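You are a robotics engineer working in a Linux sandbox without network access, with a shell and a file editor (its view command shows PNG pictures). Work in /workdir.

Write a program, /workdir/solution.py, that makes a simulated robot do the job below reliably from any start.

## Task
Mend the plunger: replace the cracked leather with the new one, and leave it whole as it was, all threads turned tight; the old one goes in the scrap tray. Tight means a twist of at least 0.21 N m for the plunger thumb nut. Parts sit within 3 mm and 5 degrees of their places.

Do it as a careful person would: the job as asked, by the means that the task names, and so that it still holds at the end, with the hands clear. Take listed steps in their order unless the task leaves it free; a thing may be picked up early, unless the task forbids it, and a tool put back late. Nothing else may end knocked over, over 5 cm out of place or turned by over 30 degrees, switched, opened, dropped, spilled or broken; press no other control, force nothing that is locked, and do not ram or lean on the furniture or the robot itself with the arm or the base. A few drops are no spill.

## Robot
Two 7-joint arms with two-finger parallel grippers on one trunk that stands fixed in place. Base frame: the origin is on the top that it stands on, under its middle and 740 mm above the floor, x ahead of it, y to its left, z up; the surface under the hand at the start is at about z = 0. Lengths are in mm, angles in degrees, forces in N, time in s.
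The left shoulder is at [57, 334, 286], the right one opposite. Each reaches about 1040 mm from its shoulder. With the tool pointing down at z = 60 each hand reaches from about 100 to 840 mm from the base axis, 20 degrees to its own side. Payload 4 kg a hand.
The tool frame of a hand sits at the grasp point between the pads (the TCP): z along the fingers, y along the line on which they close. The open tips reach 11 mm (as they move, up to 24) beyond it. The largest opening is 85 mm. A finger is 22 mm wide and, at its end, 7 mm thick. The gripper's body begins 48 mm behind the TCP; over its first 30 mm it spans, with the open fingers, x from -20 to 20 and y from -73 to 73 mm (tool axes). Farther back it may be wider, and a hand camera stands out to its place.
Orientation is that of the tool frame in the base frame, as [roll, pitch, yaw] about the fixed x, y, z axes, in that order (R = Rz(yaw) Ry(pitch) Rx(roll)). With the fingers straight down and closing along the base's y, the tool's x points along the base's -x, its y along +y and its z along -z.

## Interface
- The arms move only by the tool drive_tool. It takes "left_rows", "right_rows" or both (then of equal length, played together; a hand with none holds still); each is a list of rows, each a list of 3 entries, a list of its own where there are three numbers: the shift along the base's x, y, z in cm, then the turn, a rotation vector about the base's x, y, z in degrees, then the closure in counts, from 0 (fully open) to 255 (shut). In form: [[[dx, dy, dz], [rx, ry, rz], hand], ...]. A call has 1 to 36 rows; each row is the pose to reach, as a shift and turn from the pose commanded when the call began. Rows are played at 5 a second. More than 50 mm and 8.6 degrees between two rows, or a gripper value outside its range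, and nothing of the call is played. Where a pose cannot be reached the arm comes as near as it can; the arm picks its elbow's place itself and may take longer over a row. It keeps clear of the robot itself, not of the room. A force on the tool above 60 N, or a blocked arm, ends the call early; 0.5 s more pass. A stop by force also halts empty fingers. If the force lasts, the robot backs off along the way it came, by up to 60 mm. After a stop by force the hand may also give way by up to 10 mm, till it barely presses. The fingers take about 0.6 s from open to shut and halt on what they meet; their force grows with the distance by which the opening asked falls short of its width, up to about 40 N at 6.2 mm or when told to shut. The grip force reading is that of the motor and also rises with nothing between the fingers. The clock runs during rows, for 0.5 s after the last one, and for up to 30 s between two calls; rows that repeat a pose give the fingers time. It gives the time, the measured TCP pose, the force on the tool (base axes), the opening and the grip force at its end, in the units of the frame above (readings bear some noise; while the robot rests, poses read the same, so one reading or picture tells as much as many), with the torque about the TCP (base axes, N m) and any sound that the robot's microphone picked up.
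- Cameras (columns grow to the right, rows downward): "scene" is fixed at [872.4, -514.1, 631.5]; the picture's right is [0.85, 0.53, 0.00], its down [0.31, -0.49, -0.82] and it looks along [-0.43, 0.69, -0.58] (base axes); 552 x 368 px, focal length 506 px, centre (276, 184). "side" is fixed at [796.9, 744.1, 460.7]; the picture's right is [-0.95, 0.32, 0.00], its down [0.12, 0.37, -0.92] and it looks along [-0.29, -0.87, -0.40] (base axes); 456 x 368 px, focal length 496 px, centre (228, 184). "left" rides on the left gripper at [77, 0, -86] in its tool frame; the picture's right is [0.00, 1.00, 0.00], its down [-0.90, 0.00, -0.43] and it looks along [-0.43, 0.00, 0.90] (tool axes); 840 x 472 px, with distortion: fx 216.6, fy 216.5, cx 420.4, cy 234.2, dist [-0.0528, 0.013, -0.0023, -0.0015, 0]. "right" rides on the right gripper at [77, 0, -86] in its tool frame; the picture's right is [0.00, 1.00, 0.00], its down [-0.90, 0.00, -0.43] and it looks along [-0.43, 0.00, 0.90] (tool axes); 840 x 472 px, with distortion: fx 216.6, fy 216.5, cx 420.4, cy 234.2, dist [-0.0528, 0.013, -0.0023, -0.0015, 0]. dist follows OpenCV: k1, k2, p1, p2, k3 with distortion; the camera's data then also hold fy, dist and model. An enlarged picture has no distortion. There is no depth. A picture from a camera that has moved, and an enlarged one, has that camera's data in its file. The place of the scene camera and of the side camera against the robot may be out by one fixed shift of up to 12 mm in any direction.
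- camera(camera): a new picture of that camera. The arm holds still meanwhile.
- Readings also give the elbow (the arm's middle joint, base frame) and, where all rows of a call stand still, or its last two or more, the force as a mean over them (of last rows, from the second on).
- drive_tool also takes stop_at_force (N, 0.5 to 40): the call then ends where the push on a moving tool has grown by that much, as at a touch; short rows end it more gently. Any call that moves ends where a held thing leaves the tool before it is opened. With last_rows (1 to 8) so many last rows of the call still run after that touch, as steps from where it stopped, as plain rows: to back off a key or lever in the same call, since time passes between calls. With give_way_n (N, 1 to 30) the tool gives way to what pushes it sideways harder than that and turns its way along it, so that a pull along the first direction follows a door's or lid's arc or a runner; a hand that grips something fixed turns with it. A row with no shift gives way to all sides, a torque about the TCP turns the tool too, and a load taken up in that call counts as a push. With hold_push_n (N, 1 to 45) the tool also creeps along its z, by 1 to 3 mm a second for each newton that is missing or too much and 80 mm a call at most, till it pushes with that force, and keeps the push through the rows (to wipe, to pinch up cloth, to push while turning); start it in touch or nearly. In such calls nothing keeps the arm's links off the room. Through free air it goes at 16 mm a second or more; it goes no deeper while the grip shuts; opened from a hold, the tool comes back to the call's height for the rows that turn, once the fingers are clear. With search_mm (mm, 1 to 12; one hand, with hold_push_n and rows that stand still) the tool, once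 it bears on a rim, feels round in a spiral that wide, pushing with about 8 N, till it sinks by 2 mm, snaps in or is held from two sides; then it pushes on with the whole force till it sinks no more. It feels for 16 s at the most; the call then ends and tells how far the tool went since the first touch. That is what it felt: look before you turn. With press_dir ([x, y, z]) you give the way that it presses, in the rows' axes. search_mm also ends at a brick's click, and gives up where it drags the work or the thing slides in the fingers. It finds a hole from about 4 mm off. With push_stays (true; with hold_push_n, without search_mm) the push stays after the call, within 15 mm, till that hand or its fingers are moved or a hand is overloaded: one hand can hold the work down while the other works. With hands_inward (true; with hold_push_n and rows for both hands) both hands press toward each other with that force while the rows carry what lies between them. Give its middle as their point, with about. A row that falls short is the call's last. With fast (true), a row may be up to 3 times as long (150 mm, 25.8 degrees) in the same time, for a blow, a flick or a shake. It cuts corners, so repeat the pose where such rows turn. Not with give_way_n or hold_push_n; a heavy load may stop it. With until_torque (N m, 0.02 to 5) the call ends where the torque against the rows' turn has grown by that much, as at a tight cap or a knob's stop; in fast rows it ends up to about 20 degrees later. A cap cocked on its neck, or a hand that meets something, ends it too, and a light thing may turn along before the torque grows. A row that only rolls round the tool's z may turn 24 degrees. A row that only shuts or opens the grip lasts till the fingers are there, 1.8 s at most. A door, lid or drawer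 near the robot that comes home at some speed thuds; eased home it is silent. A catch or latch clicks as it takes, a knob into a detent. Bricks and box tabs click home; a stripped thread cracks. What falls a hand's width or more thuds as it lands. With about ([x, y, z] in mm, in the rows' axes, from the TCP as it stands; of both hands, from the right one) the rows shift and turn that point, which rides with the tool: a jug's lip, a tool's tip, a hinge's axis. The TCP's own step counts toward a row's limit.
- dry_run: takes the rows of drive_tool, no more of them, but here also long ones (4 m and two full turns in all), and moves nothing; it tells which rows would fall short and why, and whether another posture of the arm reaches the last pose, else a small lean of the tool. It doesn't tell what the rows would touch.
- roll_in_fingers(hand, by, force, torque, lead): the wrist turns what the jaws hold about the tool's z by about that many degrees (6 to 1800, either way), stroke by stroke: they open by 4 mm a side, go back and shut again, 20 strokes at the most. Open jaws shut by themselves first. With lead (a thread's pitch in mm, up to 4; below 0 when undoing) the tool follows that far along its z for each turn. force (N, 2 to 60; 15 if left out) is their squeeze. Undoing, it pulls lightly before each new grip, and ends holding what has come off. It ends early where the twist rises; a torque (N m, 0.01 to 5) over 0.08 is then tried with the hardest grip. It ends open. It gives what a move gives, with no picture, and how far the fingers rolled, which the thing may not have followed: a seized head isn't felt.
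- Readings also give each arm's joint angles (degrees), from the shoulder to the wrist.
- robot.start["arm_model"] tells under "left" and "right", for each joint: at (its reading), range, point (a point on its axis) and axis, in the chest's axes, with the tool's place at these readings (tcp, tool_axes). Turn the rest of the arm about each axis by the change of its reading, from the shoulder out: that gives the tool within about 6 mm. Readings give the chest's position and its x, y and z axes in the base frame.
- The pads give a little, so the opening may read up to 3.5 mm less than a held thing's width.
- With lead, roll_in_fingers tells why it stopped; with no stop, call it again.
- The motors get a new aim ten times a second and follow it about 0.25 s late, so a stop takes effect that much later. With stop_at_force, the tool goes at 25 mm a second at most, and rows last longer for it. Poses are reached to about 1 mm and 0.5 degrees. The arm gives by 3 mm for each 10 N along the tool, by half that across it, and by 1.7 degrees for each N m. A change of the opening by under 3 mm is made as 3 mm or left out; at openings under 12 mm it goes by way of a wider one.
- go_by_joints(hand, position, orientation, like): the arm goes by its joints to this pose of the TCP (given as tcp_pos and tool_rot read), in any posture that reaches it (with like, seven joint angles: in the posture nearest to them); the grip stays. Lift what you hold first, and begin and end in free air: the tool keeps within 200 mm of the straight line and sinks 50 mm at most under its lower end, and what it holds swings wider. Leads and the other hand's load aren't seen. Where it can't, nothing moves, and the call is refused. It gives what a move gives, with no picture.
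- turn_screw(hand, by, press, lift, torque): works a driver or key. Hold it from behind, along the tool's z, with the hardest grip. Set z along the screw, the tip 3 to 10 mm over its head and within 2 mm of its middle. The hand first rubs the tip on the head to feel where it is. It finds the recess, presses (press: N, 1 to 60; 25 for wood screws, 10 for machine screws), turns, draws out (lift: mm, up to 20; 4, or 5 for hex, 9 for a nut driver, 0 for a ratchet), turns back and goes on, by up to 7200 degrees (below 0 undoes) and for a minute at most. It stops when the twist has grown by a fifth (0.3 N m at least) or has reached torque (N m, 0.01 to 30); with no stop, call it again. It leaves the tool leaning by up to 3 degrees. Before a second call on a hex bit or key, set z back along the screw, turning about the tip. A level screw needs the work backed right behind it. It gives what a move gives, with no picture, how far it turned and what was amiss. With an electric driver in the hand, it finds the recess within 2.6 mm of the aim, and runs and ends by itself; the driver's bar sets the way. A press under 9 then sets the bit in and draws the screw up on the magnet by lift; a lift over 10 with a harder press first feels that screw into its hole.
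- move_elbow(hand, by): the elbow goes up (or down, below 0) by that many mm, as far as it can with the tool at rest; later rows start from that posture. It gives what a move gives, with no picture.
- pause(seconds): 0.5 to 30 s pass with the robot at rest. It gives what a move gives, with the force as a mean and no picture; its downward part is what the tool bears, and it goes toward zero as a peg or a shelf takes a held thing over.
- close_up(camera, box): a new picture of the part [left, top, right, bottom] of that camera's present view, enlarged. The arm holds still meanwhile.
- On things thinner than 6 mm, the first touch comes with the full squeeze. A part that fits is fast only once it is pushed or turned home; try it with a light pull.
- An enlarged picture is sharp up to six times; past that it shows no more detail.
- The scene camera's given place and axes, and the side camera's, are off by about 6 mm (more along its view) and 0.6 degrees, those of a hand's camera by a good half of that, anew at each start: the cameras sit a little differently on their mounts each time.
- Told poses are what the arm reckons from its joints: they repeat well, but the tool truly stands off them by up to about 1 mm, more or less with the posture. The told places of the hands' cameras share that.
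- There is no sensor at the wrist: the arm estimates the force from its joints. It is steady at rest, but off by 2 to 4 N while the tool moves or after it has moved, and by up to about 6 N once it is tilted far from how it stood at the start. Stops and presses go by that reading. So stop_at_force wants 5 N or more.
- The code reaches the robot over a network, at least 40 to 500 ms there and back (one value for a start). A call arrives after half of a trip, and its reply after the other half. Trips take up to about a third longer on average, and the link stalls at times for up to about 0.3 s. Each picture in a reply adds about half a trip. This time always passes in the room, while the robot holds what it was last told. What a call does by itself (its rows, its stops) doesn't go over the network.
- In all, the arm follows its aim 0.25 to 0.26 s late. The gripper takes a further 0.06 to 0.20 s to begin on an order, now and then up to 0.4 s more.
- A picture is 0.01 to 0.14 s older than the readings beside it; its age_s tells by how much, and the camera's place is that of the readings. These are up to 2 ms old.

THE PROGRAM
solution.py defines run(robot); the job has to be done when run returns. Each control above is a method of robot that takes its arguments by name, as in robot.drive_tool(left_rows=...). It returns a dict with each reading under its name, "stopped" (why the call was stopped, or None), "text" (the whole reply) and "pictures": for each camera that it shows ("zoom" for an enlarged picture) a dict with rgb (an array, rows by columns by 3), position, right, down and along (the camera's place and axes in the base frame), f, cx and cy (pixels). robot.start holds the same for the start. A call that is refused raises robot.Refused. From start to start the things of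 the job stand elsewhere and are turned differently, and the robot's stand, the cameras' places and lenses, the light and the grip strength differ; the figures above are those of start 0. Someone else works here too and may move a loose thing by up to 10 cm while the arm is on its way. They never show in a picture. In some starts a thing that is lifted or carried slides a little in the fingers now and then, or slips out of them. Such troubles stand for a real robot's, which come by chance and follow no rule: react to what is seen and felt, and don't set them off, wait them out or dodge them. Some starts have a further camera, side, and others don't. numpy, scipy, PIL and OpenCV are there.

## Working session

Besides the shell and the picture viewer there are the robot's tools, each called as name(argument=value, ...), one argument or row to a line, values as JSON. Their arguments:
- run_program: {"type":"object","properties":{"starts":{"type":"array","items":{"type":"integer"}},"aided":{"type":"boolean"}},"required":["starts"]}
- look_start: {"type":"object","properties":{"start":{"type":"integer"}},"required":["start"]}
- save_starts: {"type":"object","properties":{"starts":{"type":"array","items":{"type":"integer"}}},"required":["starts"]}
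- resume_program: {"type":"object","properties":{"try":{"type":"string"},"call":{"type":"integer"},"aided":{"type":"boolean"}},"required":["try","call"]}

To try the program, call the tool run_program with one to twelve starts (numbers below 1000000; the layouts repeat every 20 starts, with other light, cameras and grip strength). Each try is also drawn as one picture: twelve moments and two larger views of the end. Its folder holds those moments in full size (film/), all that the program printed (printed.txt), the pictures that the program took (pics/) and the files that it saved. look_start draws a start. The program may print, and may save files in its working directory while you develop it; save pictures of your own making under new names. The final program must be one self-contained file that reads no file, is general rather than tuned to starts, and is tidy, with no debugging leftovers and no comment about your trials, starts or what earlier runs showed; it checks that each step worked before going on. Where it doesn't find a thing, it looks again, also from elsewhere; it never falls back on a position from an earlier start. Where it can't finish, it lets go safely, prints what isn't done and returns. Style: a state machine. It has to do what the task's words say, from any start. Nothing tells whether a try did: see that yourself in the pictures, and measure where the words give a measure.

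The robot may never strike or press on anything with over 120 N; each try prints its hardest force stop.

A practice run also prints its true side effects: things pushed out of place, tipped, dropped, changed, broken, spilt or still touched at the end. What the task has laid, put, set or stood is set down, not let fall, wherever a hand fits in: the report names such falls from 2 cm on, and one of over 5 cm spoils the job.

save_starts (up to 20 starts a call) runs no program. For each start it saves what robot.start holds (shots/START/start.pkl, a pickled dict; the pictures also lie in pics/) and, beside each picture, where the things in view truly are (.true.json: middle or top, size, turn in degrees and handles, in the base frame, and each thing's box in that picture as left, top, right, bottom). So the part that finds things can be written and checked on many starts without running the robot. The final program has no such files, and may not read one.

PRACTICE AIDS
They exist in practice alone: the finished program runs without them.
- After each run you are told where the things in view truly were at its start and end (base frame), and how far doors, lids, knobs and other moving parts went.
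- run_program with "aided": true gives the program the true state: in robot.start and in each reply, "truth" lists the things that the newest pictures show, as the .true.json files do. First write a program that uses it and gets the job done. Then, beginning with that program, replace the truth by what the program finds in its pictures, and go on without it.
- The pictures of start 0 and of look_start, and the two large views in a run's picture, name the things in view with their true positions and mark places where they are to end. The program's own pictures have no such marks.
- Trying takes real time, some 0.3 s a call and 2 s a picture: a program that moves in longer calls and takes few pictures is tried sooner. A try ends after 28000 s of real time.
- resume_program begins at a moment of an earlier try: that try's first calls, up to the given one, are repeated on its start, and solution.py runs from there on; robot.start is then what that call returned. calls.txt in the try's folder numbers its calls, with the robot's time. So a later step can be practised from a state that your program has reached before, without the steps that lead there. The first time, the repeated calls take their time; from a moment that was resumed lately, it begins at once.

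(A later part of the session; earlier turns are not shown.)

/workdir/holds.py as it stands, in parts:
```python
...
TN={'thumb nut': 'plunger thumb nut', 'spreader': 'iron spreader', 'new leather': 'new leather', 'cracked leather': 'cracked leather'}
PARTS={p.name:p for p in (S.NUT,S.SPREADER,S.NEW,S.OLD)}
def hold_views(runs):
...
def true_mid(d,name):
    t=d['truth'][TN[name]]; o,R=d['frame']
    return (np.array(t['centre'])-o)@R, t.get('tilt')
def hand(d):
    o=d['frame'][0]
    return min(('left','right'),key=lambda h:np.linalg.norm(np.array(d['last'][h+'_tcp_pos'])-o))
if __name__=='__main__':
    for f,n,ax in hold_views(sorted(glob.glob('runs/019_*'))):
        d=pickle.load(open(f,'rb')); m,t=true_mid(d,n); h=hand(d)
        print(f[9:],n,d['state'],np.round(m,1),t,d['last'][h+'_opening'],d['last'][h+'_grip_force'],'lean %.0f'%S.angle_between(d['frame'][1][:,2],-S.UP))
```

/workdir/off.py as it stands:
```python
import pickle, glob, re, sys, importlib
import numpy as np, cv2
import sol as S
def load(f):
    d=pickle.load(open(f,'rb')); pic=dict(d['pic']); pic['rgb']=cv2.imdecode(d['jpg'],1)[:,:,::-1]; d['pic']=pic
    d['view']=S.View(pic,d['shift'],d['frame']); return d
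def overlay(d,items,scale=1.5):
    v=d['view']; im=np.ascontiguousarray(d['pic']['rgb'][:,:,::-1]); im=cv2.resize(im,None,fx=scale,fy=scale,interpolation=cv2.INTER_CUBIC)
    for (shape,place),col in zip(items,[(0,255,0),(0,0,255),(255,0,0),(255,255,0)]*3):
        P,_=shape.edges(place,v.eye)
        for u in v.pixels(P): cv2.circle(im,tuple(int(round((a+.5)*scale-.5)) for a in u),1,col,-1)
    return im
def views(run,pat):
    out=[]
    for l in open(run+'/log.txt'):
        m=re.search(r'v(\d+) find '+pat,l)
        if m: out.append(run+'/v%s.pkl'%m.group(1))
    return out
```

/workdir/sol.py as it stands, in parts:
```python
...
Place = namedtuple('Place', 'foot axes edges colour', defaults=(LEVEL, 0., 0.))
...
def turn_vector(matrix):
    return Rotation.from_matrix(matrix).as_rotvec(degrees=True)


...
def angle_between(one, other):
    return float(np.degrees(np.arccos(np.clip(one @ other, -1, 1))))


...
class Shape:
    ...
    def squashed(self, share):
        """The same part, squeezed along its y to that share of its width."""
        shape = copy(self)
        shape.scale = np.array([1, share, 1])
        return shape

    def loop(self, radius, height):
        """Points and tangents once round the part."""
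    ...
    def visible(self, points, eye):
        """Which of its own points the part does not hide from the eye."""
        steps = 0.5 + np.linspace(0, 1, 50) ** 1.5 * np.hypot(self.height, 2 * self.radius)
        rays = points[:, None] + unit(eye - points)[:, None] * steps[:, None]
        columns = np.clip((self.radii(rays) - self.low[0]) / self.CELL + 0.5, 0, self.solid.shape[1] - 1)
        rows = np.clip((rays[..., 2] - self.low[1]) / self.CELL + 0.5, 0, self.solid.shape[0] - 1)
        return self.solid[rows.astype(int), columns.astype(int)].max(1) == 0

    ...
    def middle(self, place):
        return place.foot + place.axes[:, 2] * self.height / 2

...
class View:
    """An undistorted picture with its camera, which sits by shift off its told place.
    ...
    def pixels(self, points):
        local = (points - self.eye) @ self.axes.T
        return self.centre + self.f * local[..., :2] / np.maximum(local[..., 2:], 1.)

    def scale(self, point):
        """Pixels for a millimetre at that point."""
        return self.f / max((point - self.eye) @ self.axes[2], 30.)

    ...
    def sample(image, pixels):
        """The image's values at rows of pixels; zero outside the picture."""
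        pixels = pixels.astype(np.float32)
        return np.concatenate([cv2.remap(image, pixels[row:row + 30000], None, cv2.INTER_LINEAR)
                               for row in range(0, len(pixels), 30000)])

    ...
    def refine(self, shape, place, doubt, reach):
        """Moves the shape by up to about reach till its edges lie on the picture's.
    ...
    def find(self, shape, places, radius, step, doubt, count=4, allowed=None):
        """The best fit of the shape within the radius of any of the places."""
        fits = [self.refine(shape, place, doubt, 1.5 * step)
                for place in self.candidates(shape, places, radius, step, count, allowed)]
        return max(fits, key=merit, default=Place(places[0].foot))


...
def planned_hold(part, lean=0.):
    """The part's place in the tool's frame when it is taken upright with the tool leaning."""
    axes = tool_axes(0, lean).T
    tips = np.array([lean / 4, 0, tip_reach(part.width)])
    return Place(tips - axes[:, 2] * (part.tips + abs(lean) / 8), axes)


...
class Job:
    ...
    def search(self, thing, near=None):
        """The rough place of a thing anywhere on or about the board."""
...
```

View /workdir/tmp/v.png

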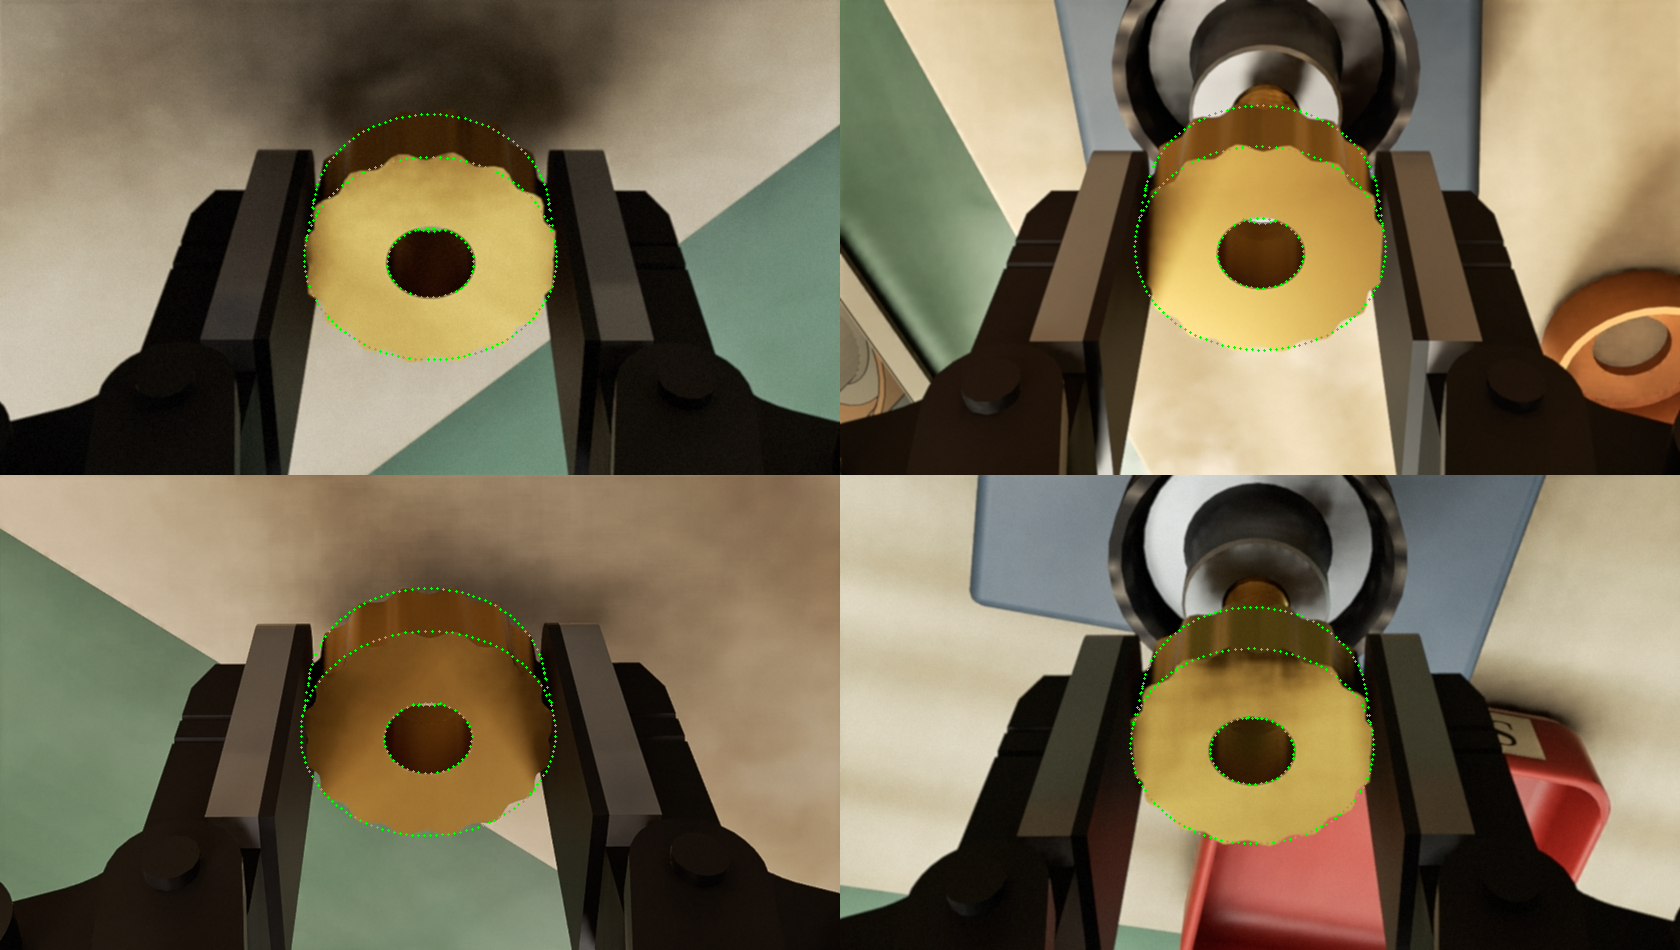

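```bash
cd /workdir && python3 holds.py | grep -v "nut" | sed -e 's/.pkl//' -e 's/start//' -e 's/ leather//' | cut -c1-90
```

```text
61/v134 spreader pull_spreader [ 6.2  0.8 26.6] 0 23.9 40.2 lean 20
61/v139 spreader park [ 5.8  1.3 28.4] 0 23.9 41.4 lean 20
61/v152 cracked lift_leather [-0.  -0.8 16.6] 0 50.4 40.7 lean 0
61/v160 cracked scrap [-0.2  0.3 16.6] 0 50.4 41.2 lean 0
61/v180 new fetch [-3.1 -0.6 20.9] 12 47.2 19.8 lean 3
61/v181 new fit [-3.1 -0.6 20.9] 12 47.2 19.8 lean 3
61/v186 new fit [-2.8 -0.5 20.1] 6 47.2 19.3 lean 21
61/v190 new fit [-2.7 -0.7 20.3] 6 47.2 19.8 lean 21
61/v299 spreader fetch [ 0.  -0.8 25.5] 0 23.1 40.9 lean 0
61/v300 spreader fit [ 0.  -0.8 25.5] 0 23.1 40.9 lean 0
61/v305 spreader fit [-0.5 -0.7 23.8] 0 23.1 40.9 lean 0
61/v308 spreader fit [-0.8 -0.3 24.7] 0 23.1 40.7 lean 0
61/v312 spreader fit [-0.7 -1.1 25.1] 0 23.1 40.9 lean 0
62/v105 spreader pull_spreader [ 6.4 -0.6 26.9] 0 22.1 35.2 lean 20
62/v109 spreader park [ 6.6 -0.2 26.5] 1 22.1 34.8 lean 20
62/v122 cracked lift_leather [ 1.2  0.3 16.6] 0 47.5 15.3 lean 0
62/v130 cracked scrap [ 1.3 -0.  17.1] 0 47.5 15.1 lean 0
62/v140 cracked scrap [ 1.7 -0.  16.9] 0 47.5 15.6 lean 0
62/v162 new fetch [ 1.5  0.  17.1] 0 47.5 12.7 lean 0
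62/v163 new fit [ 1.5  0.  17.1] 0 47.5 12.7 lean 0
62/v170 new fit [ 0.3  0.2 17.1] 0 47.5 13.2 lean 0
63/v089 spreader pull_spreader [ 7.1  0.3 26.6] 0 23.6 32.7 lean 20
63/v094 spreader park [ 6.7 -0.4 26.5] 0 23.6 32.9 lean 20
63/v107 cracked lift_leather [-0.9 -0.4 17.2] 0 48.1 14.3 lean 0
63/v115 cracked scrap [-0.1 -0.5 16.4] 0 48.1 14.7 lean 0
63/v141 new fetch [-0.9  0.3 17.1] 0 48.5 13.5 lean 0
63/v142 new fit [-0.9  0.3 17.1] 0 48.5 13.5 lean 0
63/v147 new fit [-1.8 -0.1 17.8] 1 48.1 13.4 lean 0
63/v150 new fit [-1.1 -0.5 17.7] 1 48.1 13.4 lean 0
63/v152 new fit [-0.9 -0.5 17.3] 1 48.1 13.2 lean 0
65/v097 spreader pull_spreader [ 5.1 -0.2 26.7] 0 22.5 32.3 lean 20
65/v101 spreader park [ 4.8 -0.6 26.8] 0 22.5 33.1 lean 20
65/v114 cracked lift_leather [-0.8  0.1 17.7] 0 47.7 18.5 lean 0
65/v120 cracked scrap [-1.1 -0.  17.4] 3 47.7 18.3 lean 3
65/v130 cracked scrap [-0.1 -0.3 17.3] 0 47.7 18.4 lean 3
65/v140 cracked scrap [-0.5 -0.  17.9] 0 47.7 18.3 lean 3
65/v150 cracked scrap [-0.4  0.3 17.6] 0 47.7 18.7 lean 6
65/v160 cracked scrap [-1.  -0.5 16.9] 0 47.7 18.4 lean 7
65/v170 cracked scrap [-0.7 -0.2 17.2] 0 47.7 18.2 lean 7
65/v176 cracked park [ 0.1  0.2 17. ] 0 47.7 18.1 lean 10
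66/v101 spreader pull_spreader [ 5.9  0.2 27.6] 1 22.4 38.6 lean 20
66/v106 spreader park [ 7.2 -0.5 30.7] 2 22.1 38.5 lean 20
66/v122 cracked lift_leather [ 0.3 -0.3 16.9] 1 46.9 16.9 lean 0
66/v130 cracked scrap [-0.8 -0.2 16.5] 0 46.9 17.2 lean 0
66/v140 cracked scrap [ 0.3 -0.3 16.7] 0 46.2 15.0 lean 0
66/v162 new fetch [ 0.8 -0.  16.5] 17 47.6 20.9 lean 17
66/v163 new fit [ 0.8 -0.  16.5] 17 47.6 20.9 lean 17
66/v168 new fit [ 0.8 -0.5 16.6] 4 47.6 21.0 lean 3
66/v173 new fit [-0.   0.1 16.3] 4 47.6 21.7 lean 3
66/v281 spreader fetch [ 0.1 -0.  24.4] 0 24.1 38.7 lean 0
66/v282 spreader fit [ 0.1 -0.  24.4] 0 24.1 38.7 lean 0
66/v287 spreader fit [-0.4  0.  24.4] 0 24.1 39.1 lean 0
66/v376 cracked fetch [-0.5 -0.2 17.4] 0 47.6 17.1 lean 0
66/v382 cracked scrap [-0.9  0.1 17.4] 3 47.6 17.0 lean 3
66/v392 cracked scrap [ 0.2 -0.5 17.3] 0 46.9 14.8 lean 3
66/v402 cracked scrap [ 0.6 -0.2 16.7] 0 46.9 14.6 lean 3
66/v412 cracked scrap [ 1.  -0.4 18. ] 0 46.9 14.6 lean 3
67/v090 spreader pull_spreader [ 6.5 -0.3 27. ] 0 22.5 37.2 lean 20
67/v095 spreader park [ 6.6  0.8 27.2] 0 22.5 37.3 lean 20
67/v108 cracked lift_leather [-1.3 -0.5 17.1] 1 47.2 10.4 lean 0
67/v116 cracked scrap [-1.  -0.2 16.5] 0 47.2 10.7 lean 0
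67/v135 new fetch [-0.8 -0.3 16.7] 0 48.0 12.9 lean 0
67/v136 new fit [-0.8 -0.3 16.7] 0 48.0 12.9 lean 0
67/v144 new fit [-0.8  0.1 17.6] 3 48.0 13.1 lean 3
69/v090 spreader pull_spreader [ 5.2  0.2 27.3] 0 23.2 35.0 lean 20
69/v094 spreader park [ 5.3 -0.  27.5] 0 23.2 34.9 lean 20
69/v107 cracked lift_leather [ 1.1 -0.2 18. ] 0 46.7 12.5 lean 0
69/v115 cracked scrap [ 0.8 -0.3 17.4] 0 46.7 12.4 lean 0
69/v134 new fetch [ 1.   0.3 17.8] 20 47.9 16.0 lean 20
69/v135 new fit [ 1.   0.3 17.8] 20 47.9 16.0 lean 20
69/v143 new fit [ 0.5  0.5 18.1] 0 47.9 15.6 lean 0
69/v146 new fit [ 0.8  0.1 18. ] 1 47.9 15.2 lean 0
69/v148 new fit [ 0.7 -0.1 18.1] 0 47.9 15.6 lean 0
69/v152 new fit [ 1.5  0.1 17.7] 0 47.9 16.2 lean 0
69/v245 spreader fetch [ 0.9  0.2 24.7] 0 22.4 34.5 lean 0
69/v246 spreader fit [ 0.9  0.2 24.7] 0 22.4 34.5 lean 0
69/v252 spreader fit [ 1.2  0.5 25.3] 0 22.4 34.8 lean 0
72/v100 spreader pull_spreader [ 6.6  0.1 27.5] 0 22.4 33.8 lean 20
72/v104 spreader park [ 6.6  0.  27.3] 0 22.4 34.2 lean 20
72/v120 cracked lift_leather [-1.8  0.1 16.8] 0 47.9 14.7 lean 0
72/v128 cracked scrap [-1.6 -0.6 16.6] 0 47.9 15.1 lean 0
72/v147 new fetch [-0.8 -0.1 17.6] 0 47.9 12.9 lean 0
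72/v148 new fit [-0.8 -0.1 17.6] 0 47.9 12.9 lean 0
72/v153 new fit [-1.5  0.  17. ] 0 47.9 13.0 lean 0
73/v085 spreader pull_spreader [ 6.6  0.1 26.8] 0 23.7 33.0 lean 20
73/v101 cracked lift_leather [-0.6 -0.4 16.2] 0 47.6 13.8 lean 0
73/v109 cracked scrap [-1.3 -0.  16.6] 0 47.6 14.2 lean 0
73/v128 new fetch [-0.6 -0.6 17.7] 0 48.1 14.9 lean 0
73/v129 new fit [-0.6 -0.6 17.7] 0 48.1 14.9 lean 0
73/v137 new fit [ 0.  -0.1 17.5] 0 48.1 15.5 lean 0
73/v142 new fit [-0.1 -0.7 17. ] 0 48.1 14.4 lean 0
74/v156 spreader pull_spreader [ 6.3 -0.9 27.3] 0 22.3 32.8 lean 20
74/v160 spreader park [ 6.5 -0.4 26.5] 0 22.3 32.9 lean 20
74/v177 cracked lift_leather [-3.9  0.9 18.8] 0 46.8 13.8 lean 15
74/v185 cracked scrap [-4.1  0.5 19.2] 6 46.8 13.8 lean 21
74/v195 cracked scrap [-4.5  0.5 19.1] 6 46.8 13.6 lean 21
74/v205 cracked scrap [-4.5  1.2 19.4] 6 46.8 13.3 lean 21
74/v215 cracked scrap [-5.   0.8 19.4] 8 46.8 13.2 lean 21
74/v225 cracked scrap [-5.3  0.6 19.7] 12 46.8 13.2 lean 21
74/v235 cracked scrap [-4.9  0.6 20.3] 12 46.8 13.2 lean 21
78/v083 spreader pull_spreader [ 7.8 -0.1 26.5] 0 24.0 39.6 lean 20
78/v088 spreader park [ 7.7  0.4 26.6] 0 24.0 39.7 lean 20
78/v101 cracked lift_leather [-1.6 -0.4 16.9] 0 46.8 12.8 lean 0
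78/v109 cracked scrap [-1.8 -0.9 16.8] 0 46.8 13.0 lean 0
78/v134 new fetch [-1.1 -0.8 17.1] 0 47.1 12.3 lean 0
78/v135 new fit [-1.1 -0.8 17.1] 0 47.1 12.3 lean 0
78/v140 new fit [-1.  -0.5 16.5] 0 47.1 12.6 lean 0
78/v142 new fit [-1.8 -0.5 16.6] 0 47.1 12.2 lean 0
```

```bash
cd /workdir && cat > t8.py <<'EOF'
from holds import *
import sys
pat=sys.argv[1]
res=[]
for f,n,ax in hold_views(sorted(glob.glob('runs/019_*'))):
    if not re.search(pat,n): continue
    d=load(f); m,t=true_mid(d,n); h=hand(d); part=PARTS[n]; pos,axes=d['frame']
    view=S.View(d['pic'],d['shift'])
    lean=0
    if n=='spreader' and d['state'] in('pull_spreader','park'): lean=20
    if 'start74' in f and n.startswith('cr') or 'start61' in f and n.startswith('new'): lean=-15
    hold=S.planned_hold(part,lean)
    op=d['last'][h+'_opening']
    shape=part.shape.squashed(min(1,(op+0.7)/51.9)) if part in (S.NEW,S.OLD) else part.shape
    exp=S.Place(pos+axes@hold.foot,axes@hold.axes)
    tm=np.array(d['truth'][TN[n]]['centre'])
    # standing: height known
    a=view.find(shape,[exp],5,1,(3,3,0.4,4,4,0))
    a2=view.refine(shape,S.Place(a.foot,exp.axes),(3,3,0.4,0,0,0),1)
    ea=(shape.middle(a2)-tm)@axes
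    # slide: lateral known from a2
    b=max((view.refine(shape,S.Place(a2.foot-s*S.UP,exp.axes),(0.4,0.4,5,4,4,0),2.5) for s in (-3,0,3,6,9)),key=S.merit)
    eb=(shape.middle(b)-tm)@axes
    tl=S.turn_vector(a.axes@exp.axes.T)@axes; tb=S.turn_vector(b.axes@exp.axes.T)@axes
    print(f[14:-4],n[:3],'op',op,'err',ea.round(1),'tilt',tl[:2].round(1),'e%.2f/%.2f c%.2f'%(a.edges,a2.edges,a.colour),'| slide',eb.round(1),tb[:2].round(1),'e%.2f'%b.edges,'true tilt',t,'exp %.0f'%S.angle_between(exp.axes[:,2],S.UP))
EOF
python3 t8.py leather
```

```text
61/v152 cra op 50.4 err [ 0.2  0.2 -0.7] tilt [-0.   0.1] e0.65/0.65 c0.62 | slide [ 0.4  0.3 -1.1] [0.  0.4] e0.67 true tilt 0 exp 0
61/v160 cra op 50.4 err [ 0.  -0.8 -0.6] tilt [0.1 0.2] e0.69/0.69 c0.78 | slide [ 0.3 -0.8 -0.9] [0.1 0.4] e0.71 true tilt 0 exp 0
61/v180 new op 47.2 err [ 0.   0.4 -0.5] tilt [-0.1  0.3] e0.76/0.79 c0.94 | slide [-0.1  0.4 -0.3] [ 0.  -0.3] e0.80 true tilt 12 exp 12
61/v181 new op 47.2 err [-0.1  0.3 -0.4] tilt [-0.1  0.4] e0.77/0.79 c0.93 | slide [-0.2  0.3 -0.2] [ 0.  -0.3] e0.80 true tilt 12 exp 12
61/v186 new op 47.2 err [ 0.1 -0.2 -0.4] tilt [0.2 0.2] e0.80/0.81 c0.93 | slide [-0.  -0.2 -0.3] [ 0.2 -0.1] e0.82 true tilt 6 exp 6
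61/v190 new op 47.2 err [ 0.2  0.3 -0.5] tilt [0.2 0.3] e0.80/0.81 c0.92 | slide [ 0.2  0.3 -0.4] [ 0.2 -0. ] e0.81 true tilt 6 exp 6
62/v122 cra op 47.5 err [-0.7 -1.4  0.4] tilt [ 0.2 -0.1] e0.76/0.76 c0.49 | slide [-0.8 -1.4  0.6] [ 0.2 -0.3] e0.77 true tilt 0 exp 0
62/v130 cra op 47.5 err [-0.5 -0.8  0.4] tilt [0.1 0.2] e0.74/0.75 c0.42 | slide [-0.6 -0.8  0.5] [ 0.  -0.1] e0.76 true tilt 0 exp 0
62/v140 cra op 47.5 err [-0.9 -1.1  0.1] tilt [ 0.1 -0.1] e0.77/0.77 c0.44 | slide [-1.  -1.1  0.2] [ 0.1 -0.2] e0.78 true tilt 0 exp 0
62/v162 new op 47.5 err [-1.2 -0.6  0.2] tilt [0.2 0.1] e0.84/0.84 c1.00 | slide [-1.3 -0.6  0.3] [ 0.2 -0.1] e0.85 true tilt 0 exp 0
62/v163 new op 47.5 err [-1.2 -0.6  0.3] tilt [0.2 0.1] e0.83/0.83 c1.00 | slide [-1.3 -0.6  0.4] [ 0.2 -0.1] e0.84 true tilt 0 exp 0
62/v170 new op 47.5 err [ 0.2 -1.1 -0. ] tilt [0.2 0.1] e0.81/0.81 c1.00 | slide [ 0.2 -1.1  0. ] [ 0.2 -0. ] e0.81 true tilt 0 exp 0
63/v107 cra op 48.1 err [ 0.7 -0.1  0. ] tilt [-0.4 -0.5] e0.78/0.76 c0.65 | slide [ 0.4 -0.1  0.3] [-0.4 -0.6] e0.79 true tilt 0 exp 0
63/v115 cra op 48.1 err [ 0.5 -0.3  0.4] tilt [-0.4 -0.6] e0.76/0.74 c0.68 | slide [ 0.3 -0.3  0.7] [-0.4 -0.6] e0.77 true tilt 0 exp 0
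63/v141 new op 48.5 err [ 0.3 -0.5  0.8] tilt [-0.1 -0.5] e0.81/0.79 c1.00 | slide [-0.  -0.5  1.2] [-0.2 -0.9] e0.84 true tilt 0 exp 0
63/v142 new op 48.5 err [ 0.4 -0.5  0.8] tilt [-0.1 -0.4] e0.80/0.79 c1.00 | slide [ 0.  -0.5  1.2] [-0.1 -0.8] e0.83 true tilt 0 exp 0
63/v147 new op 48.1 err [ 1.  -0.4 -0.1] tilt [-0.1 -0.4] e0.84/0.82 c1.00 | slide [ 0.8 -0.4  0.2] [-0.2 -0.7] e0.85 true tilt 1 exp 0
63/v150 new op 48.1 err [ 0.6 -0.1 -0.1] tilt [-0.1 -0.5] e0.83/0.81 c1.00 | slide [ 0.3 -0.1  0.3] [-0.1 -0.7] e0.85 true tilt 1 exp 0
63/v152 new op 48.1 err [ 0.5 -0.3  0.1] tilt [-0.1 -0.5] e0.84/0.82 c1.00 | slide [ 0.3 -0.3  0.4] [-0.2 -0.7] e0.85 true tilt 1 exp 0
65/v114 cra op 47.7 err [0.5 1.1 0.8] tilt [0.3 0.1] e0.71/0.75 c0.62 | slide [0.2 1.1 1.1] [ 0.2 -0.5] e0.78 true tilt 0 exp 0
65/v120 cra op 47.7 err [0.3 1.1 0.6] tilt [ 0.2 -0.1] e0.73/0.74 c0.65 | slide [0.1 1.1 1. ] [ 0.2 -0.6] e0.77 true tilt 3 exp 3
65/v130 cra op 47.7 err [-0.2  1.1 -0.4] tilt [ 0.3 -3.2] e0.73/0.50 c0.56 | slide [-0.4  1.2  0.4] [ 0.3 -3.4] e0.75 true tilt 0 exp 3
65/v140 cra op 47.7 err [ 0.1  0.4 -0.6] tilt [ 0.4 -2.9] e0.73/0.55 c0.61 | slide [-0.2  0.4  0.2] [ 0.3 -3.3] e0.75 true tilt 0 exp 3
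65/v150 cra op 47.7 err [-0.5  0.9 -1.1] tilt [-0.4 -4.1] e0.56/0.41 c0.66 | slide [-0.4  0.8  0.5] [ 0.2 -6.9] e0.73 true tilt 0 exp 6
65/v160 cra op 47.7 err [-0.3  1.3 -0.6] tilt [-0.  -4.5] e0.58/0.40 c0.65 | slide [0.  1.5 0.6] [ 0.2 -6.7] e0.75 true tilt 0 exp 7
65/v170 cra op 47.7 err [-0.3  1.4 -0.1] tilt [ 0.  -5.6] e0.68/0.41 c0.68 | slide [0.1 1.5 0.9] [ 0.3 -6.8] e0.75 true tilt 0 exp 7
65/v176 cra op 47.7 err [0.4 0.9 0.1] tilt [-0.3 -1.2] e0.46/0.43 c0.85 | slide [ 0.7  0.9 -1. ] [-0.3 -4.8] e0.51 true tilt 0 exp 10
66/v122 cra op 46.9 err [0.1 0.  0.2] tilt [-0.1  0.3] e0.78/0.78 c0.46 | slide [0.2 0.  0.2] [-0.1  0.1] e0.78 true tilt 1 exp 0
66/v130 cra op 46.9 err [ 1.1 -0.3  0.5] tilt [-0.1  0.3] e0.79/0.78 c0.46 | slide [ 1.1 -0.3  0.4] [-0.1  0.1] e0.79 true tilt 0 exp 0
66/v140 cra op 46.2 err [ 0.7 -0.3 -0.4] tilt [-0.   0.2] e0.74/0.74 c0.50 | slide [ 0.9 -0.3 -0.6] [0.  0.3] e0.74 true tilt 0 exp 0
66/v162 new op 47.6 err [-0.4  0.4  1.3] tilt [-0.1  0.1] e0.82/0.83 c1.00 | slide [-0.6  0.4  1.5] [-0.1 -0.3] e0.84 true tilt 17 exp 17
66/v163 new op 47.6 err [-0.4  0.4  1.4] tilt [-0.1  0.1] e0.82/0.83 c1.00 | slide [-0.6  0.4  1.7] [-0.1 -0.3] e0.85 true tilt 17 exp 17
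66/v168 new op 47.6 err [-0.7 -0.   1.1] tilt [0.1 0. ] e0.80/0.80 c1.00 | slide [-0.9 -0.   1.3] [ 0.1 -0.2] e0.82 true tilt 4 exp 3
66/v173 new op 47.6 err [ 0.1 -0.3  1.3] tilt [0.1 0. ] e0.82/0.82 c1.00 | slide [-0.1 -0.3  1.4] [ 0.  -0.2] e0.83 true tilt 4 exp 3
66/v376 cra op 47.6 err [ 0.3 -0.   0. ] tilt [ 1.1 -0.2] e0.79/0.75 c0.42 | slide [ 0.  -0.   0.4] [ 1.  -0.5] e0.80 true tilt 0 exp 0
66/v382 cra op 47.6 err [ 0.5 -0.4  0.2] tilt [ 1.  -0.2] e0.79/0.76 c0.57 | slide [ 0.3 -0.4  0.5] [ 0.9 -0.5] e0.81 true tilt 3 exp 3
66/v392 cra op 46.9 err [ 0.9 -0.1 -1.4] tilt [ 0.8 -2.8] e0.77/0.63 c0.53 | slide [ 0.9 -0.  -0.9] [ 0.8 -2.6] e0.77 true tilt 0 exp 3
66/v402 cra op 46.9 err [ 1.1 -0.4 -0.9] tilt [ 0.9 -2.9] e0.78/0.63 c0.53 | slide [ 1.1 -0.2 -0.4] [ 0.9 -2.7] e0.77 true tilt 0 exp 3
66/v412 cra op 46.9 err [ 0.4 -0.1 -1.6] tilt [ 0.9 -2.7] e0.78/0.63 c0.54 | slide [ 0.4 -0.  -1.1] [ 0.9 -2.6] e0.78 true tilt 0 exp 3
67/v108 cra op 47.2 err [ 1.5  0.7 -0.7] tilt [-0.3  0.1] e0.71/0.71 c0.84 | slide [ 1.5  0.7 -0.7] [-0.3  0.1] e0.72 true tilt 1 exp 0
67/v116 cra op 47.2 err [ 1.1  0.5 -0.5] tilt [-0.3 -0.1] e0.75/0.75 c1.00 | slide [ 1.2  0.4 -0.6] [-0.2  0.1] e0.76 true tilt 0 exp 0
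67/v135 new op 48.0 err [0.5 0.6 1.1] tilt [ 0.2 -0.4] e0.83/0.81 c0.97 | slide [0.3 0.6 1.4] [ 0.1 -0.7] e0.85 true tilt 0 exp 0
67/v136 new op 48.0 err [0.6 0.7 1. ] tilt [ 0.2 -0.4] e0.82/0.81 c0.97 | slide [0.4 0.7 1.3] [ 0.1 -0.7] e0.85 true tilt 0 exp 0
67/v144 new op 48.0 err [0.1 0.6 0.1] tilt [ 0.1 -0.4] e0.83/0.81 c0.97 | slide [-0.1  0.6  0.4] [ 0.1 -0.7] e0.86 true tilt 3 exp 3
69/v107 cra op 46.7 err [-0.7  0.3 -1. ] tilt [-0.4  0.8] e0.71/0.69 c0.79 | slide [-0.5  0.3 -1.2] [-0.4  0.5] e0.72 true tilt 0 exp 0
69/v115 cra op 46.7 err [-0.4  0.1 -0.5] tilt [-0.5  0.7] e0.73/0.70 c0.74 | slide [-0.2  0.1 -0.7] [-0.4  0.5] e0.73 true tilt 0 exp 0
69/v134 new op 47.9 err [-1.3 -1.2  0.1] tilt [-0.2 -0.1] e0.76/0.77 c1.00 | slide [-1.6 -1.2  0.5] [-0.3 -0.6] e0.79 true tilt 20 exp 20
69/v135 new op 47.9 err [-1.3 -1.4  0.2] tilt [-0.2 -0. ] e0.77/0.78 c1.00 | slide [-1.6 -1.4  0.6] [-0.2 -0.6] e0.80 true tilt 20 exp 20
69/v143 new op 47.9 err [-0.7 -0.   0.2] tilt [-0.2 -0. ] e0.80/0.81 c1.00 | slide [-1.  -0.1  0.5] [-0.2 -0.5] e0.83 true tilt 0 exp 0
69/v146 new op 47.9 err [-1.1  0.1  0.5] tilt [-0.2  0. ] e0.79/0.81 c1.00 | slide [-1.3  0.1  0.8] [-0.2 -0.5] e0.83 true tilt 1 exp 0
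69/v148 new op 47.9 err [-0.9  0.1  0. ] tilt [-0.2 -0.1] e0.81/0.82 c1.00 | slide [-1.1  0.1  0.3] [-0.2 -0.5] e0.83 true tilt 0 exp 0
69/v152 new op 47.9 err [-1.5  0.1  0. ] tilt [-0.2 -0.2] e0.81/0.81 c1.00 | slide [-1.7  0.1  0.4] [-0.2 -0.5] e0.83 true tilt 0 exp 0
72/v120 cra op 47.9 err [1.3 0.5 1. ] tilt [0.1 0.1] e0.76/0.77 c0.78 | slide [1.1 0.5 1.3] [ 0.1 -0.3] e0.78 true tilt 0 exp 0
72/v128 cra op 47.9 err [1.  1.2 1. ] tilt [0.2 0. ] e0.78/0.79 c0.78 | slide [0.9 1.2 1.2] [ 0.1 -0.3] e0.79 true tilt 0 exp 0
72/v147 new op 47.9 err [0.6 0.8 0.2] tilt [ 0.2 -0.1] e0.86/0.86 c0.96 | slide [0.5 0.8 0.4] [ 0.2 -0.4] e0.88 true tilt 0 exp 0
72/v148 new op 47.9 err [0.4 0.7 0.2] tilt [ 0.3 -0.1] e0.84/0.85 c0.95 | slide [0.3 0.7 0.4] [ 0.2 -0.4] e0.87 true tilt 0 exp 0
72/v153 new op 47.9 err [1.3 0.7 1. ] tilt [0.3 0.1] e0.81/0.82 c0.94 | slide [1.1 0.7 1.2] [ 0.2 -0.3] e0.83 true tilt 0 exp 0
73/v101 cra op 47.6 err [0.5 1.5 0.4] tilt [-0.1 -0.2] e0.77/0.76 c0.66 | slide [0.4 1.5 0.5] [-0.1 -0.3] e0.77 true tilt 0 exp 0
73/v109 cra op 47.6 err [1.1 0.3 0.2] tilt [-0.1 -0.2] e0.82/0.82 c0.74 | slide [1.1 0.3 0.3] [-0.1 -0.3] e0.82 true tilt 0 exp 0
73/v128 new op 48.1 err [0.7 0.7 0.2] tilt [-0.2 -0.1] e0.80/0.81 c1.00 | slide [0.5 0.7 0.6] [-0.2 -0.7] e0.83 true tilt 0 exp 0
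73/v129 new op 48.1 err [0.7 0.7 0.5] tilt [-0.1  0. ] e0.79/0.81 c1.00 | slide [0.5 0.7 0.9] [-0.1 -0.7] e0.84 true tilt 0 exp 0
73/v137 new op 48.1 err [-0.2  0.9  0.1] tilt [-0.2 -0.2] e0.77/0.77 c1.00 | slide [-0.4  0.9  0.4] [-0.2 -0.6] e0.79 true tilt 0 exp 0
73/v142 new op 48.1 err [-0.3  1.3  0.7] tilt [-0.2 -0.1] e0.79/0.79 c1.00 | slide [-0.4  1.3  0.9] [-0.1 -0.6] e0.80 true tilt 0 exp 0
74/v177 cra op 46.8 err [-0.  -0.1 -0.1] tilt [0.1 0.6] e0.82/0.81 c0.99 | slide [ 0.1 -0.1 -0.2] [0.1 0.5] e0.82 true tilt 0 exp 0
74/v185 cra op 46.8 err [-0.   0.4 -0.7] tilt [0.2 0.8] e0.84/0.82 c0.95 | slide [ 0.1  0.4 -0.9] [0.2 0.7] e0.85 true tilt 6 exp 6
74/v195 cra op 46.8 err [-0.1  0.6 -0.5] tilt [-0.1  1.4] e0.84/0.80 c0.91 | slide [ 0.1  0.6 -0.8] [-0.1  1.3] e0.84 true tilt 6 exp 6
74/v205 cra op 46.8 err [ 0.1 -0.2 -0.5] tilt [-0.1  1.2] e0.83/0.81 c0.89 | slide [ 0.2 -0.2 -0.7] [-0.1  0.9] e0.84 true tilt 6 exp 6
74/v215 cra op 46.8 err [ 0.3  0.3 -0.7] tilt [0.  2.9] e0.83/0.66 c0.88 | slide [-0.2  0.3 -0.7] [0.  2.6] e0.84 true tilt 8 exp 6
74/v225 cra op 46.8 err [ 1.   0.3 -1.9] tilt [0.5 4.1] e0.52/0.43 c1.00 | slide [0.2 0.4 0. ] [-0.   6.7] e0.81 true tilt 12 exp 6
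74/v235 cra op 46.8 err [ 0.8  0.4 -2.4] tilt [0.7 3.8] e0.52/0.42 c0.98 | slide [-0.1  0.6 -0.4] [-0.   6.3] e0.83 true tilt 12 exp 6
78/v101 cra op 46.8 err [ 1.5  1.8 -0.3] tilt [0.1 0.5] e0.70/0.68 c0.62 | slide [ 1.7  1.8 -0.6] [0.1 0.5] e0.71 true tilt 0 exp 0
78/v109 cra op 46.8 err [ 2.5  1.7 -0.6] tilt [0.2 0.4] e0.70/0.69 c0.87 | slide [ 2.7  1.7 -0.8] [0.2 0.5] e0.71 true tilt 0 exp 0
78/v134 new op 47.1 err [1.7 1.3 0.1] tilt [-0.5  0.4] e0.79/0.78 c1.00 | slide [1.7 1.2 0. ] [-0.6  0.3] e0.79 true tilt 0 exp 0
78/v135 new op 47.1 err [1.7 1.3 0.1] tilt [-0.6  0.5] e0.80/0.79 c1.00 | slide [1.7 1.2 0. ] [-0.6  0.4] e0.80 true tilt 0 exp 0
78/v140 new op 47.1 err [0.9 1.6 0.5] tilt [-0.4  0.4] e0.80/0.78 c1.00 | slide [1.1 1.6 0.4] [-0.4  0.3] e0.80 true tilt 0 exp 0
78/v142 new op 47.1 err [2.  1.7 0.5] tilt [-0.4  0.5] e0.79/0.78 c1.00 | slide [2.1 1.7 0.3] [-0.4  0.3] e0.80 true tilt 0 exp 0
```

```bash
cd /workdir && python3 t8.py "nut|spreader" | sed -e 's/true tilt/tt/' | awk 'NR%2==0 || /66\/v10/ || /61\/v13/'
```

```text
61/v102 thu op 31.5 err [-0.7 -0.5 -0.2] tilt [ 0.5 -0.1] e0.56/0.55 c1.00 | slide [-0.9 -0.6  0. ] [ 0.5 -0. ] e0.58 tt 0 exp 0
61/v134 spr op 23.9 err [-0.2 -0.3  0.7] tilt [-0.3 -0. ] e0.74/0.71 c0.87 | slide [-0.2 -0.3  0.7] [-0.3 -0. ] e0.74 tt 0 exp 0
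61/v139 spr op 23.9 err [-1.2 -0.3 -0. ] tilt [-0.6  0.3] e0.73/0.71 c0.96 | slide [-1.2 -0.2 -0. ] [-0.6  0.2] e0.75 tt 0 exp 0
61/v300 spr op 23.1 err [-0.5  0.4  0. ] tilt [-0.   0.1] e0.72/0.72 c0.83 | slide [-0.6  0.4  0.1] [0.  0.2] e0.72 tt 0 exp 0
61/v308 spr op 23.1 err [ 0.4 -0.3  0.6] tilt [0.2 0. ] e0.73/0.72 c0.95 | slide [ 0.4 -0.3  0.6] [0.1 0. ] e0.73 tt 0 exp 0
61/v330 thu op 31.3 err [-0.2 -0.8  1.4] tilt [0.2 0.1] e0.55/0.55 c1.00 | slide [-0.5 -0.8  1.8] [0.  0.5] e0.58 tt 0 exp 0
61/v333 thu op 31.3 err [-0.1 -0.1  0.6] tilt [ 0.2 -0.2] e0.58/0.58 c1.00 | slide [-0.4 -0.1  0.9] [0.1 0.1] e0.60 tt 0 exp 0
61/v350 thu op 30.9 err [ 0.2 -0.8  1. ] tilt [0.6 0.2] e0.54/0.54 c1.00 | slide [ 0.3 -0.8  0.9] [0.5 0.3] e0.55 tt 0 exp 0
61/v368 thu op 31.5 err [ 0.2 -0.5  0.9] tilt [0.2 0.1] e0.58/0.58 c1.00 | slide [-0.  -0.5  1.1] [0.1 0.4] e0.60 tt 0 exp 0
61/v374 thu op 31.5 err [-0.3 -0.2  0.9] tilt [-0.2  0. ] e0.57/0.57 c1.00 | slide [-0.5 -0.2  1.1] [-0.2  0.3] e0.59 tt 0 exp 0
62/v071 thu op 30.4 err [-0.3 -1.6  0.6] tilt [-0.3 -0.4] e0.54/0.53 c1.00 | slide [-0.4 -1.6  0.8] [-0.2 -0.3] e0.55 tt 0 exp 0
62/v105 spr op 22.1 err [-0.3  1.5 -0.1] tilt [-0.2 -0.1] e0.72/0.71 c0.99 | slide [-0.3  1.5 -0.1] [-0.2  0. ] e0.74 tt 0 exp 0
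63/v054 thu op 30.4 err [0.1 0.2 0.6] tilt [-1.2  0.6] e0.49/0.50 c0.20 | slide [0.2 0.2 0.5] [-0.3  0.5] e0.50 tt 0 exp 0
63/v089 spr op 23.6 err [-0.9 -1.6  0.9] tilt [-0.4  0.2] e0.75/0.74 c0.81 | slide [-0.9 -1.6  0.9] [-0.4  0.1] e0.78 tt 0 exp 0
65/v060 thu op 30.9 err [-0.7 -0.1  0.3] tilt [-1.1  1.1] e0.47/0.45 c0.27 | slide [-1.  -0.   1.2] [-0.3  1.2] e0.49 tt 0 exp 0
65/v097 spr op 22.5 err [ 0.8 -0.1  0.2] tilt [ 0.3 -0.4] e0.70/0.68 c0.88 | slide [ 0.7 -0.1  0.2] [ 0.2 -0.3] e0.72 tt 0 exp 0
66/v071 thu op 31.3 err [-0.1  0.6  1.2] tilt [0.5 0.6] e0.52/0.52 c0.49 | slide [-0.2  0.6  1.7] [0.5 1. ] e0.54 tt 0 exp 0
66/v101 spr op 22.4 err [-0.7  0.2  0.7] tilt [0.8 0.1] e0.75/0.68 c0.90 | slide [-0.7  0.1  0.7] [0.8 0.1] e0.75 tt 1 exp 0
66/v106 spr op 22.1 err [ 1.9  1.3 -4. ] tilt [-0.4 -5.5] e0.45/0.31 c0.96 | slide [ 1.7  1.3 -0.8] [0.1 0.9] e0.59 tt 2 exp 0
66/v281 spr op 24.1 err [-0.2 -0.2  0.4] tilt [ 0.2 -0.2] e0.75/0.75 c0.94 | slide [-0.1 -0.3  0.2] [ 0.2 -0.4] e0.76 tt 0 exp 0
66/v287 spr op 24.1 err [ 0.4 -0.5  0.3] tilt [ 0.3 -0.2] e0.71/0.72 c0.89 | slide [ 0.4 -0.5  0.2] [ 0.2 -0.3] e0.72 tt 0 exp 0
66/v306 thu op 31.3 err [-0.4 -0.1  0.5] tilt [ 0.3 -0.2] e0.60/0.60 c1.00 | slide [-0.5 -0.1  0.6] [0.2 0. ] e0.61 tt 0 exp 0
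66/v319 thu op 31.3 err [ 0.3 -0.3  0.5] tilt [ 0.5 -0.2] e0.58/0.58 c1.00 | slide [ 0.3 -0.3  0.6] [0.3 0. ] e0.58 tt 0 exp 0
67/v062 thu op 31.2 err [0.8 1.2 0.9] tilt [-0.  -0.4] e0.58/0.57 c1.00 | slide [0.7 1.2 0.9] [-0.  -0.1] e0.59 tt 0 exp 0
67/v095 spr op 22.5 err [-0.  -1.6  0.8] tilt [0.2 0. ] e0.73/0.71 c0.97 | slide [-0.1 -1.6  0.9] [ 0.2 -0. ] e0.74 tt 0 exp 0
69/v058 thu op 31.2 err [-1.1  0.8  0.8] tilt [-0.7 -0. ] e0.57/0.56 c1.00 | slide [-1.1  0.8  0.9] [-0.6  0.5] e0.58 tt 0 exp 0
69/v094 spr op 23.2 err [ 0.7  0.6 -0. ] tilt [-0.2  0.1] e0.72/0.72 c0.79 | slide [ 0.7  0.7 -0. ] [-0.2  0.1] e0.73 tt 0 exp 0
69/v246 spr op 22.4 err [-0.9 -0.   0.5] tilt [-0.3  0. ] e0.73/0.73 c0.86 | slide [-0.9 -0.   0.5] [-0.3  0. ] e0.74 tt 0 exp 0
69/v268 thu op 31.2 err [-1.4  0.2  0.5] tilt [-0.6  0. ] e0.55/0.55 c1.00 | slide [-1.4  0.2  0.6] [-0.5  0.1] e0.57 tt 0 exp 0
69/v274 thu op 31.2 err [-1.2 -0.1  0.6] tilt [-0.8  0.9] e0.55/0.54 c1.00 | slide [-1.2 -0.   0.7] [-0.6  0.9] e0.56 tt 0 exp 0
72/v068 thu op 30.4 err [0.5 0.7 0.8] tilt [ 0.7 -0.4] e0.57/0.57 c1.00 | slide [0.6 0.7 0.7] [ 0.4 -0.3] e0.58 tt 0 exp 0
72/v104 spr op 22.4 err [ 0.5 -1.2  0. ] tilt [ 0.3 -0.3] e0.74/0.70 c1.00 | slide [ 0.5 -1.2 -0. ] [ 0.3 -0.3] e0.73 tt 0 exp 0
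73/v056 thu op 31.2 err [0.2 1.5 0.6] tilt [ 0.6 -0.3] e0.54/0.54 c1.00 | slide [0.2 1.4 0.7] [ 0.5 -0.2] e0.55 tt 0 exp 0
74/v100 thu op 31.1 err [-0.2  0.3  0.5] tilt [0.1 1.3] e0.54/0.52 c1.00 | slide [-0.4  0.1  1.1] [0.7 1.4] e0.54 tt 0 exp 0
74/v156 spr op 22.3 err [ 0.7 -0.1  0.2] tilt [-0.  -0.1] e0.76/0.73 c1.00 | slide [ 0.7 -0.1  0.2] [-0. -0.] e0.77 tt 0 exp 0
76/v088 thu op 31.3 err [0.7 0.7 0.9] tilt [-0.1  0.4] e0.55/0.54 c1.00 | slide [0.6 0.7 1.1] [-0.3  0.3] e0.56 tt 0 exp 0
78/v053 thu op 30.9 err [0.7 1.6 0.8] tilt [0.2 0.4] e0.50/0.51 c1.00 | slide [0.4 1.6 1.2] [0.3 0.7] e0.53 tt 0 exp 0
78/v083 spr op 24.0 err [-1.7  0.4  1.1] tilt [0.2 0.2] e0.75/0.74 c1.00 | slide [-1.7  0.4  1.1] [0.2 0.1] e0.75 tt 0 exp 0
```

```bash
cd /workdir && cat > t9.py <<'EOF'
from holds import *
import os
# colour statistics at true places, for upright parts, in all hand-camera close-ups
out={}
for run in sorted(glob.glob('runs/019_*')+glob.glob('runs/017_*')):
    for f in sorted(glob.glob(run+'/v*.pkl')):
        d=load(f)
        if d['pic']['f']<520: continue
        view=S.View(d['pic'],d['shift'])
        for n,part in PARTS.items():
            t=d['truth'].get(TN[n])
            if not t or (t.get('tilt') or 0)>2: continue
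            foot=np.array(t['centre'])-S.UP*part.shape.height/2
            u=view.pixels(foot+S.UP*part.shape.height/2)
            if not(120<u[0]<720 and 90<u[1]<380) or view.scale(foot)<2.2: continue
            fit=view.refine(part.shape,S.Place(foot),(3,3,1,0,0,0),3)
            if fit.edges<(0.42 if part is S.NUT else 0.6): continue
            for k,(r,h,c) in enumerate(part.shape.swatches):
                pts=part.shape.loop(r,h)[0]; pts=pts[part.shape.visible(pts,view.eye-fit.foot)]
                if len(pts)>8:
                    tint=view.sample(view.tint,view.pixels(fit.foot+pts[::len(pts)//8])[None])[0]
                    out.setdefault((n,k),[]).append((f,d['state'],foot[2],tint))
pickle.dump(out,open('tmp/cols.pkl','wb'))
for k,v in out.items():
    T=np.vstack([x[3] for x in v])
    print(k,len(v)); 
    for q in (1,5,25,50,75,95,99): print('   ',q,np.percentile(T,q,axis=0).round(2))
EOF
time python3 t9.py
```

```text
('thumb nut', 0) 1215
    1 [1.000e-02 1.200e-01 5.896e+01]
    5 [2.000e-02 1.400e-01 6.975e+01]
    25 [5.000e-02 2.100e-01 8.748e+01]
    50 [  0.15   0.39 142.69]
    75 [1.8000e-01 4.7000e-01 2.1911e+02]
    95 [2.200e-01 5.400e-01 2.449e+02]
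    99 [  0.26   0.58 254.41]
('spreader', 0) 299
    1 [-0.04 -0.04 21.32]
    5 [-0.03 -0.03 27.27]
    25 [-1.00e-02  0.00e+00  8.72e+01]
    50 [0.0000e+00 2.0000e-02 1.2719e+02]
    75 [3.0000e-02 3.0000e-02 1.6471e+02]
    95 [1.1000e-01 2.0000e-01 2.0234e+02]
    99 [1.7000e-01 3.7000e-01 2.2348e+02]
('spreader', 1) 299
    1 [-0.02 -0.03 16.59]
    5 [-1.000e-02 -1.000e-02  2.658e+01]
    25 [4.000e-02 1.500e-01 7.432e+01]
    50 [ 0.15  0.37 94.73]
    75 [  0.18   0.47 140.1 ]
    95 [  0.26   0.54 220.68]
    99 [  0.31   0.6  244.5 ]
('cracked leather', 0) 77
    1 [-0.02 -0.04 16.64]
    5 [-2.000e-02 -2.000e-02  2.573e+01]
    25 [ 0.   -0.   45.04]
    50 [3.000e-02 2.000e-02 7.094e+01]
    75 [5.0000e-02 5.0000e-02 1.3181e+02]
    95 [1.2000e-01 2.3000e-01 2.0866e+02]
    99 [2.1000e-01 4.7000e-01 2.2785e+02]
('cracked leather', 1) 76
    1 [-0.02 -0.03  5.02]
    5 [ 0.   -0.01  9.18]
    25 [ 0.05  0.04 16.16]
    50 [ 0.11  0.07 28.09]
    75 [ 0.17  0.11 43.39]
    95 [ 0.37  0.19 88.67]
    99 [  0.44   0.24 107.08]
('new leather', 0) 40
    1 [-1.000e-02 -1.000e-02  5.667e+01]
    5 [-0.000e+00  1.000e-02  8.303e+01]
    25 [  0.2    0.24 115.43]
    50 [  0.23   0.26 140.82]
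    75 [  0.26   0.3  163.12]
    95 [  0.3    0.41 188.64]
    99 [  0.37   0.59 214.6 ]
('new leather', 1) 38
    1 [0. 0. 0.]
    5 [0. 0. 0.]
    25 [ 0.15  0.2  80.42]
    50 [  0.24   0.3  104.19]
    75 [  0.29   0.38 140.31]
    95 [  0.32   0.44 195.34]
    99 [  0.33   0.48 211.48]
real	3m50.078s
user	3m48.273s
sys	0m1.104s
```

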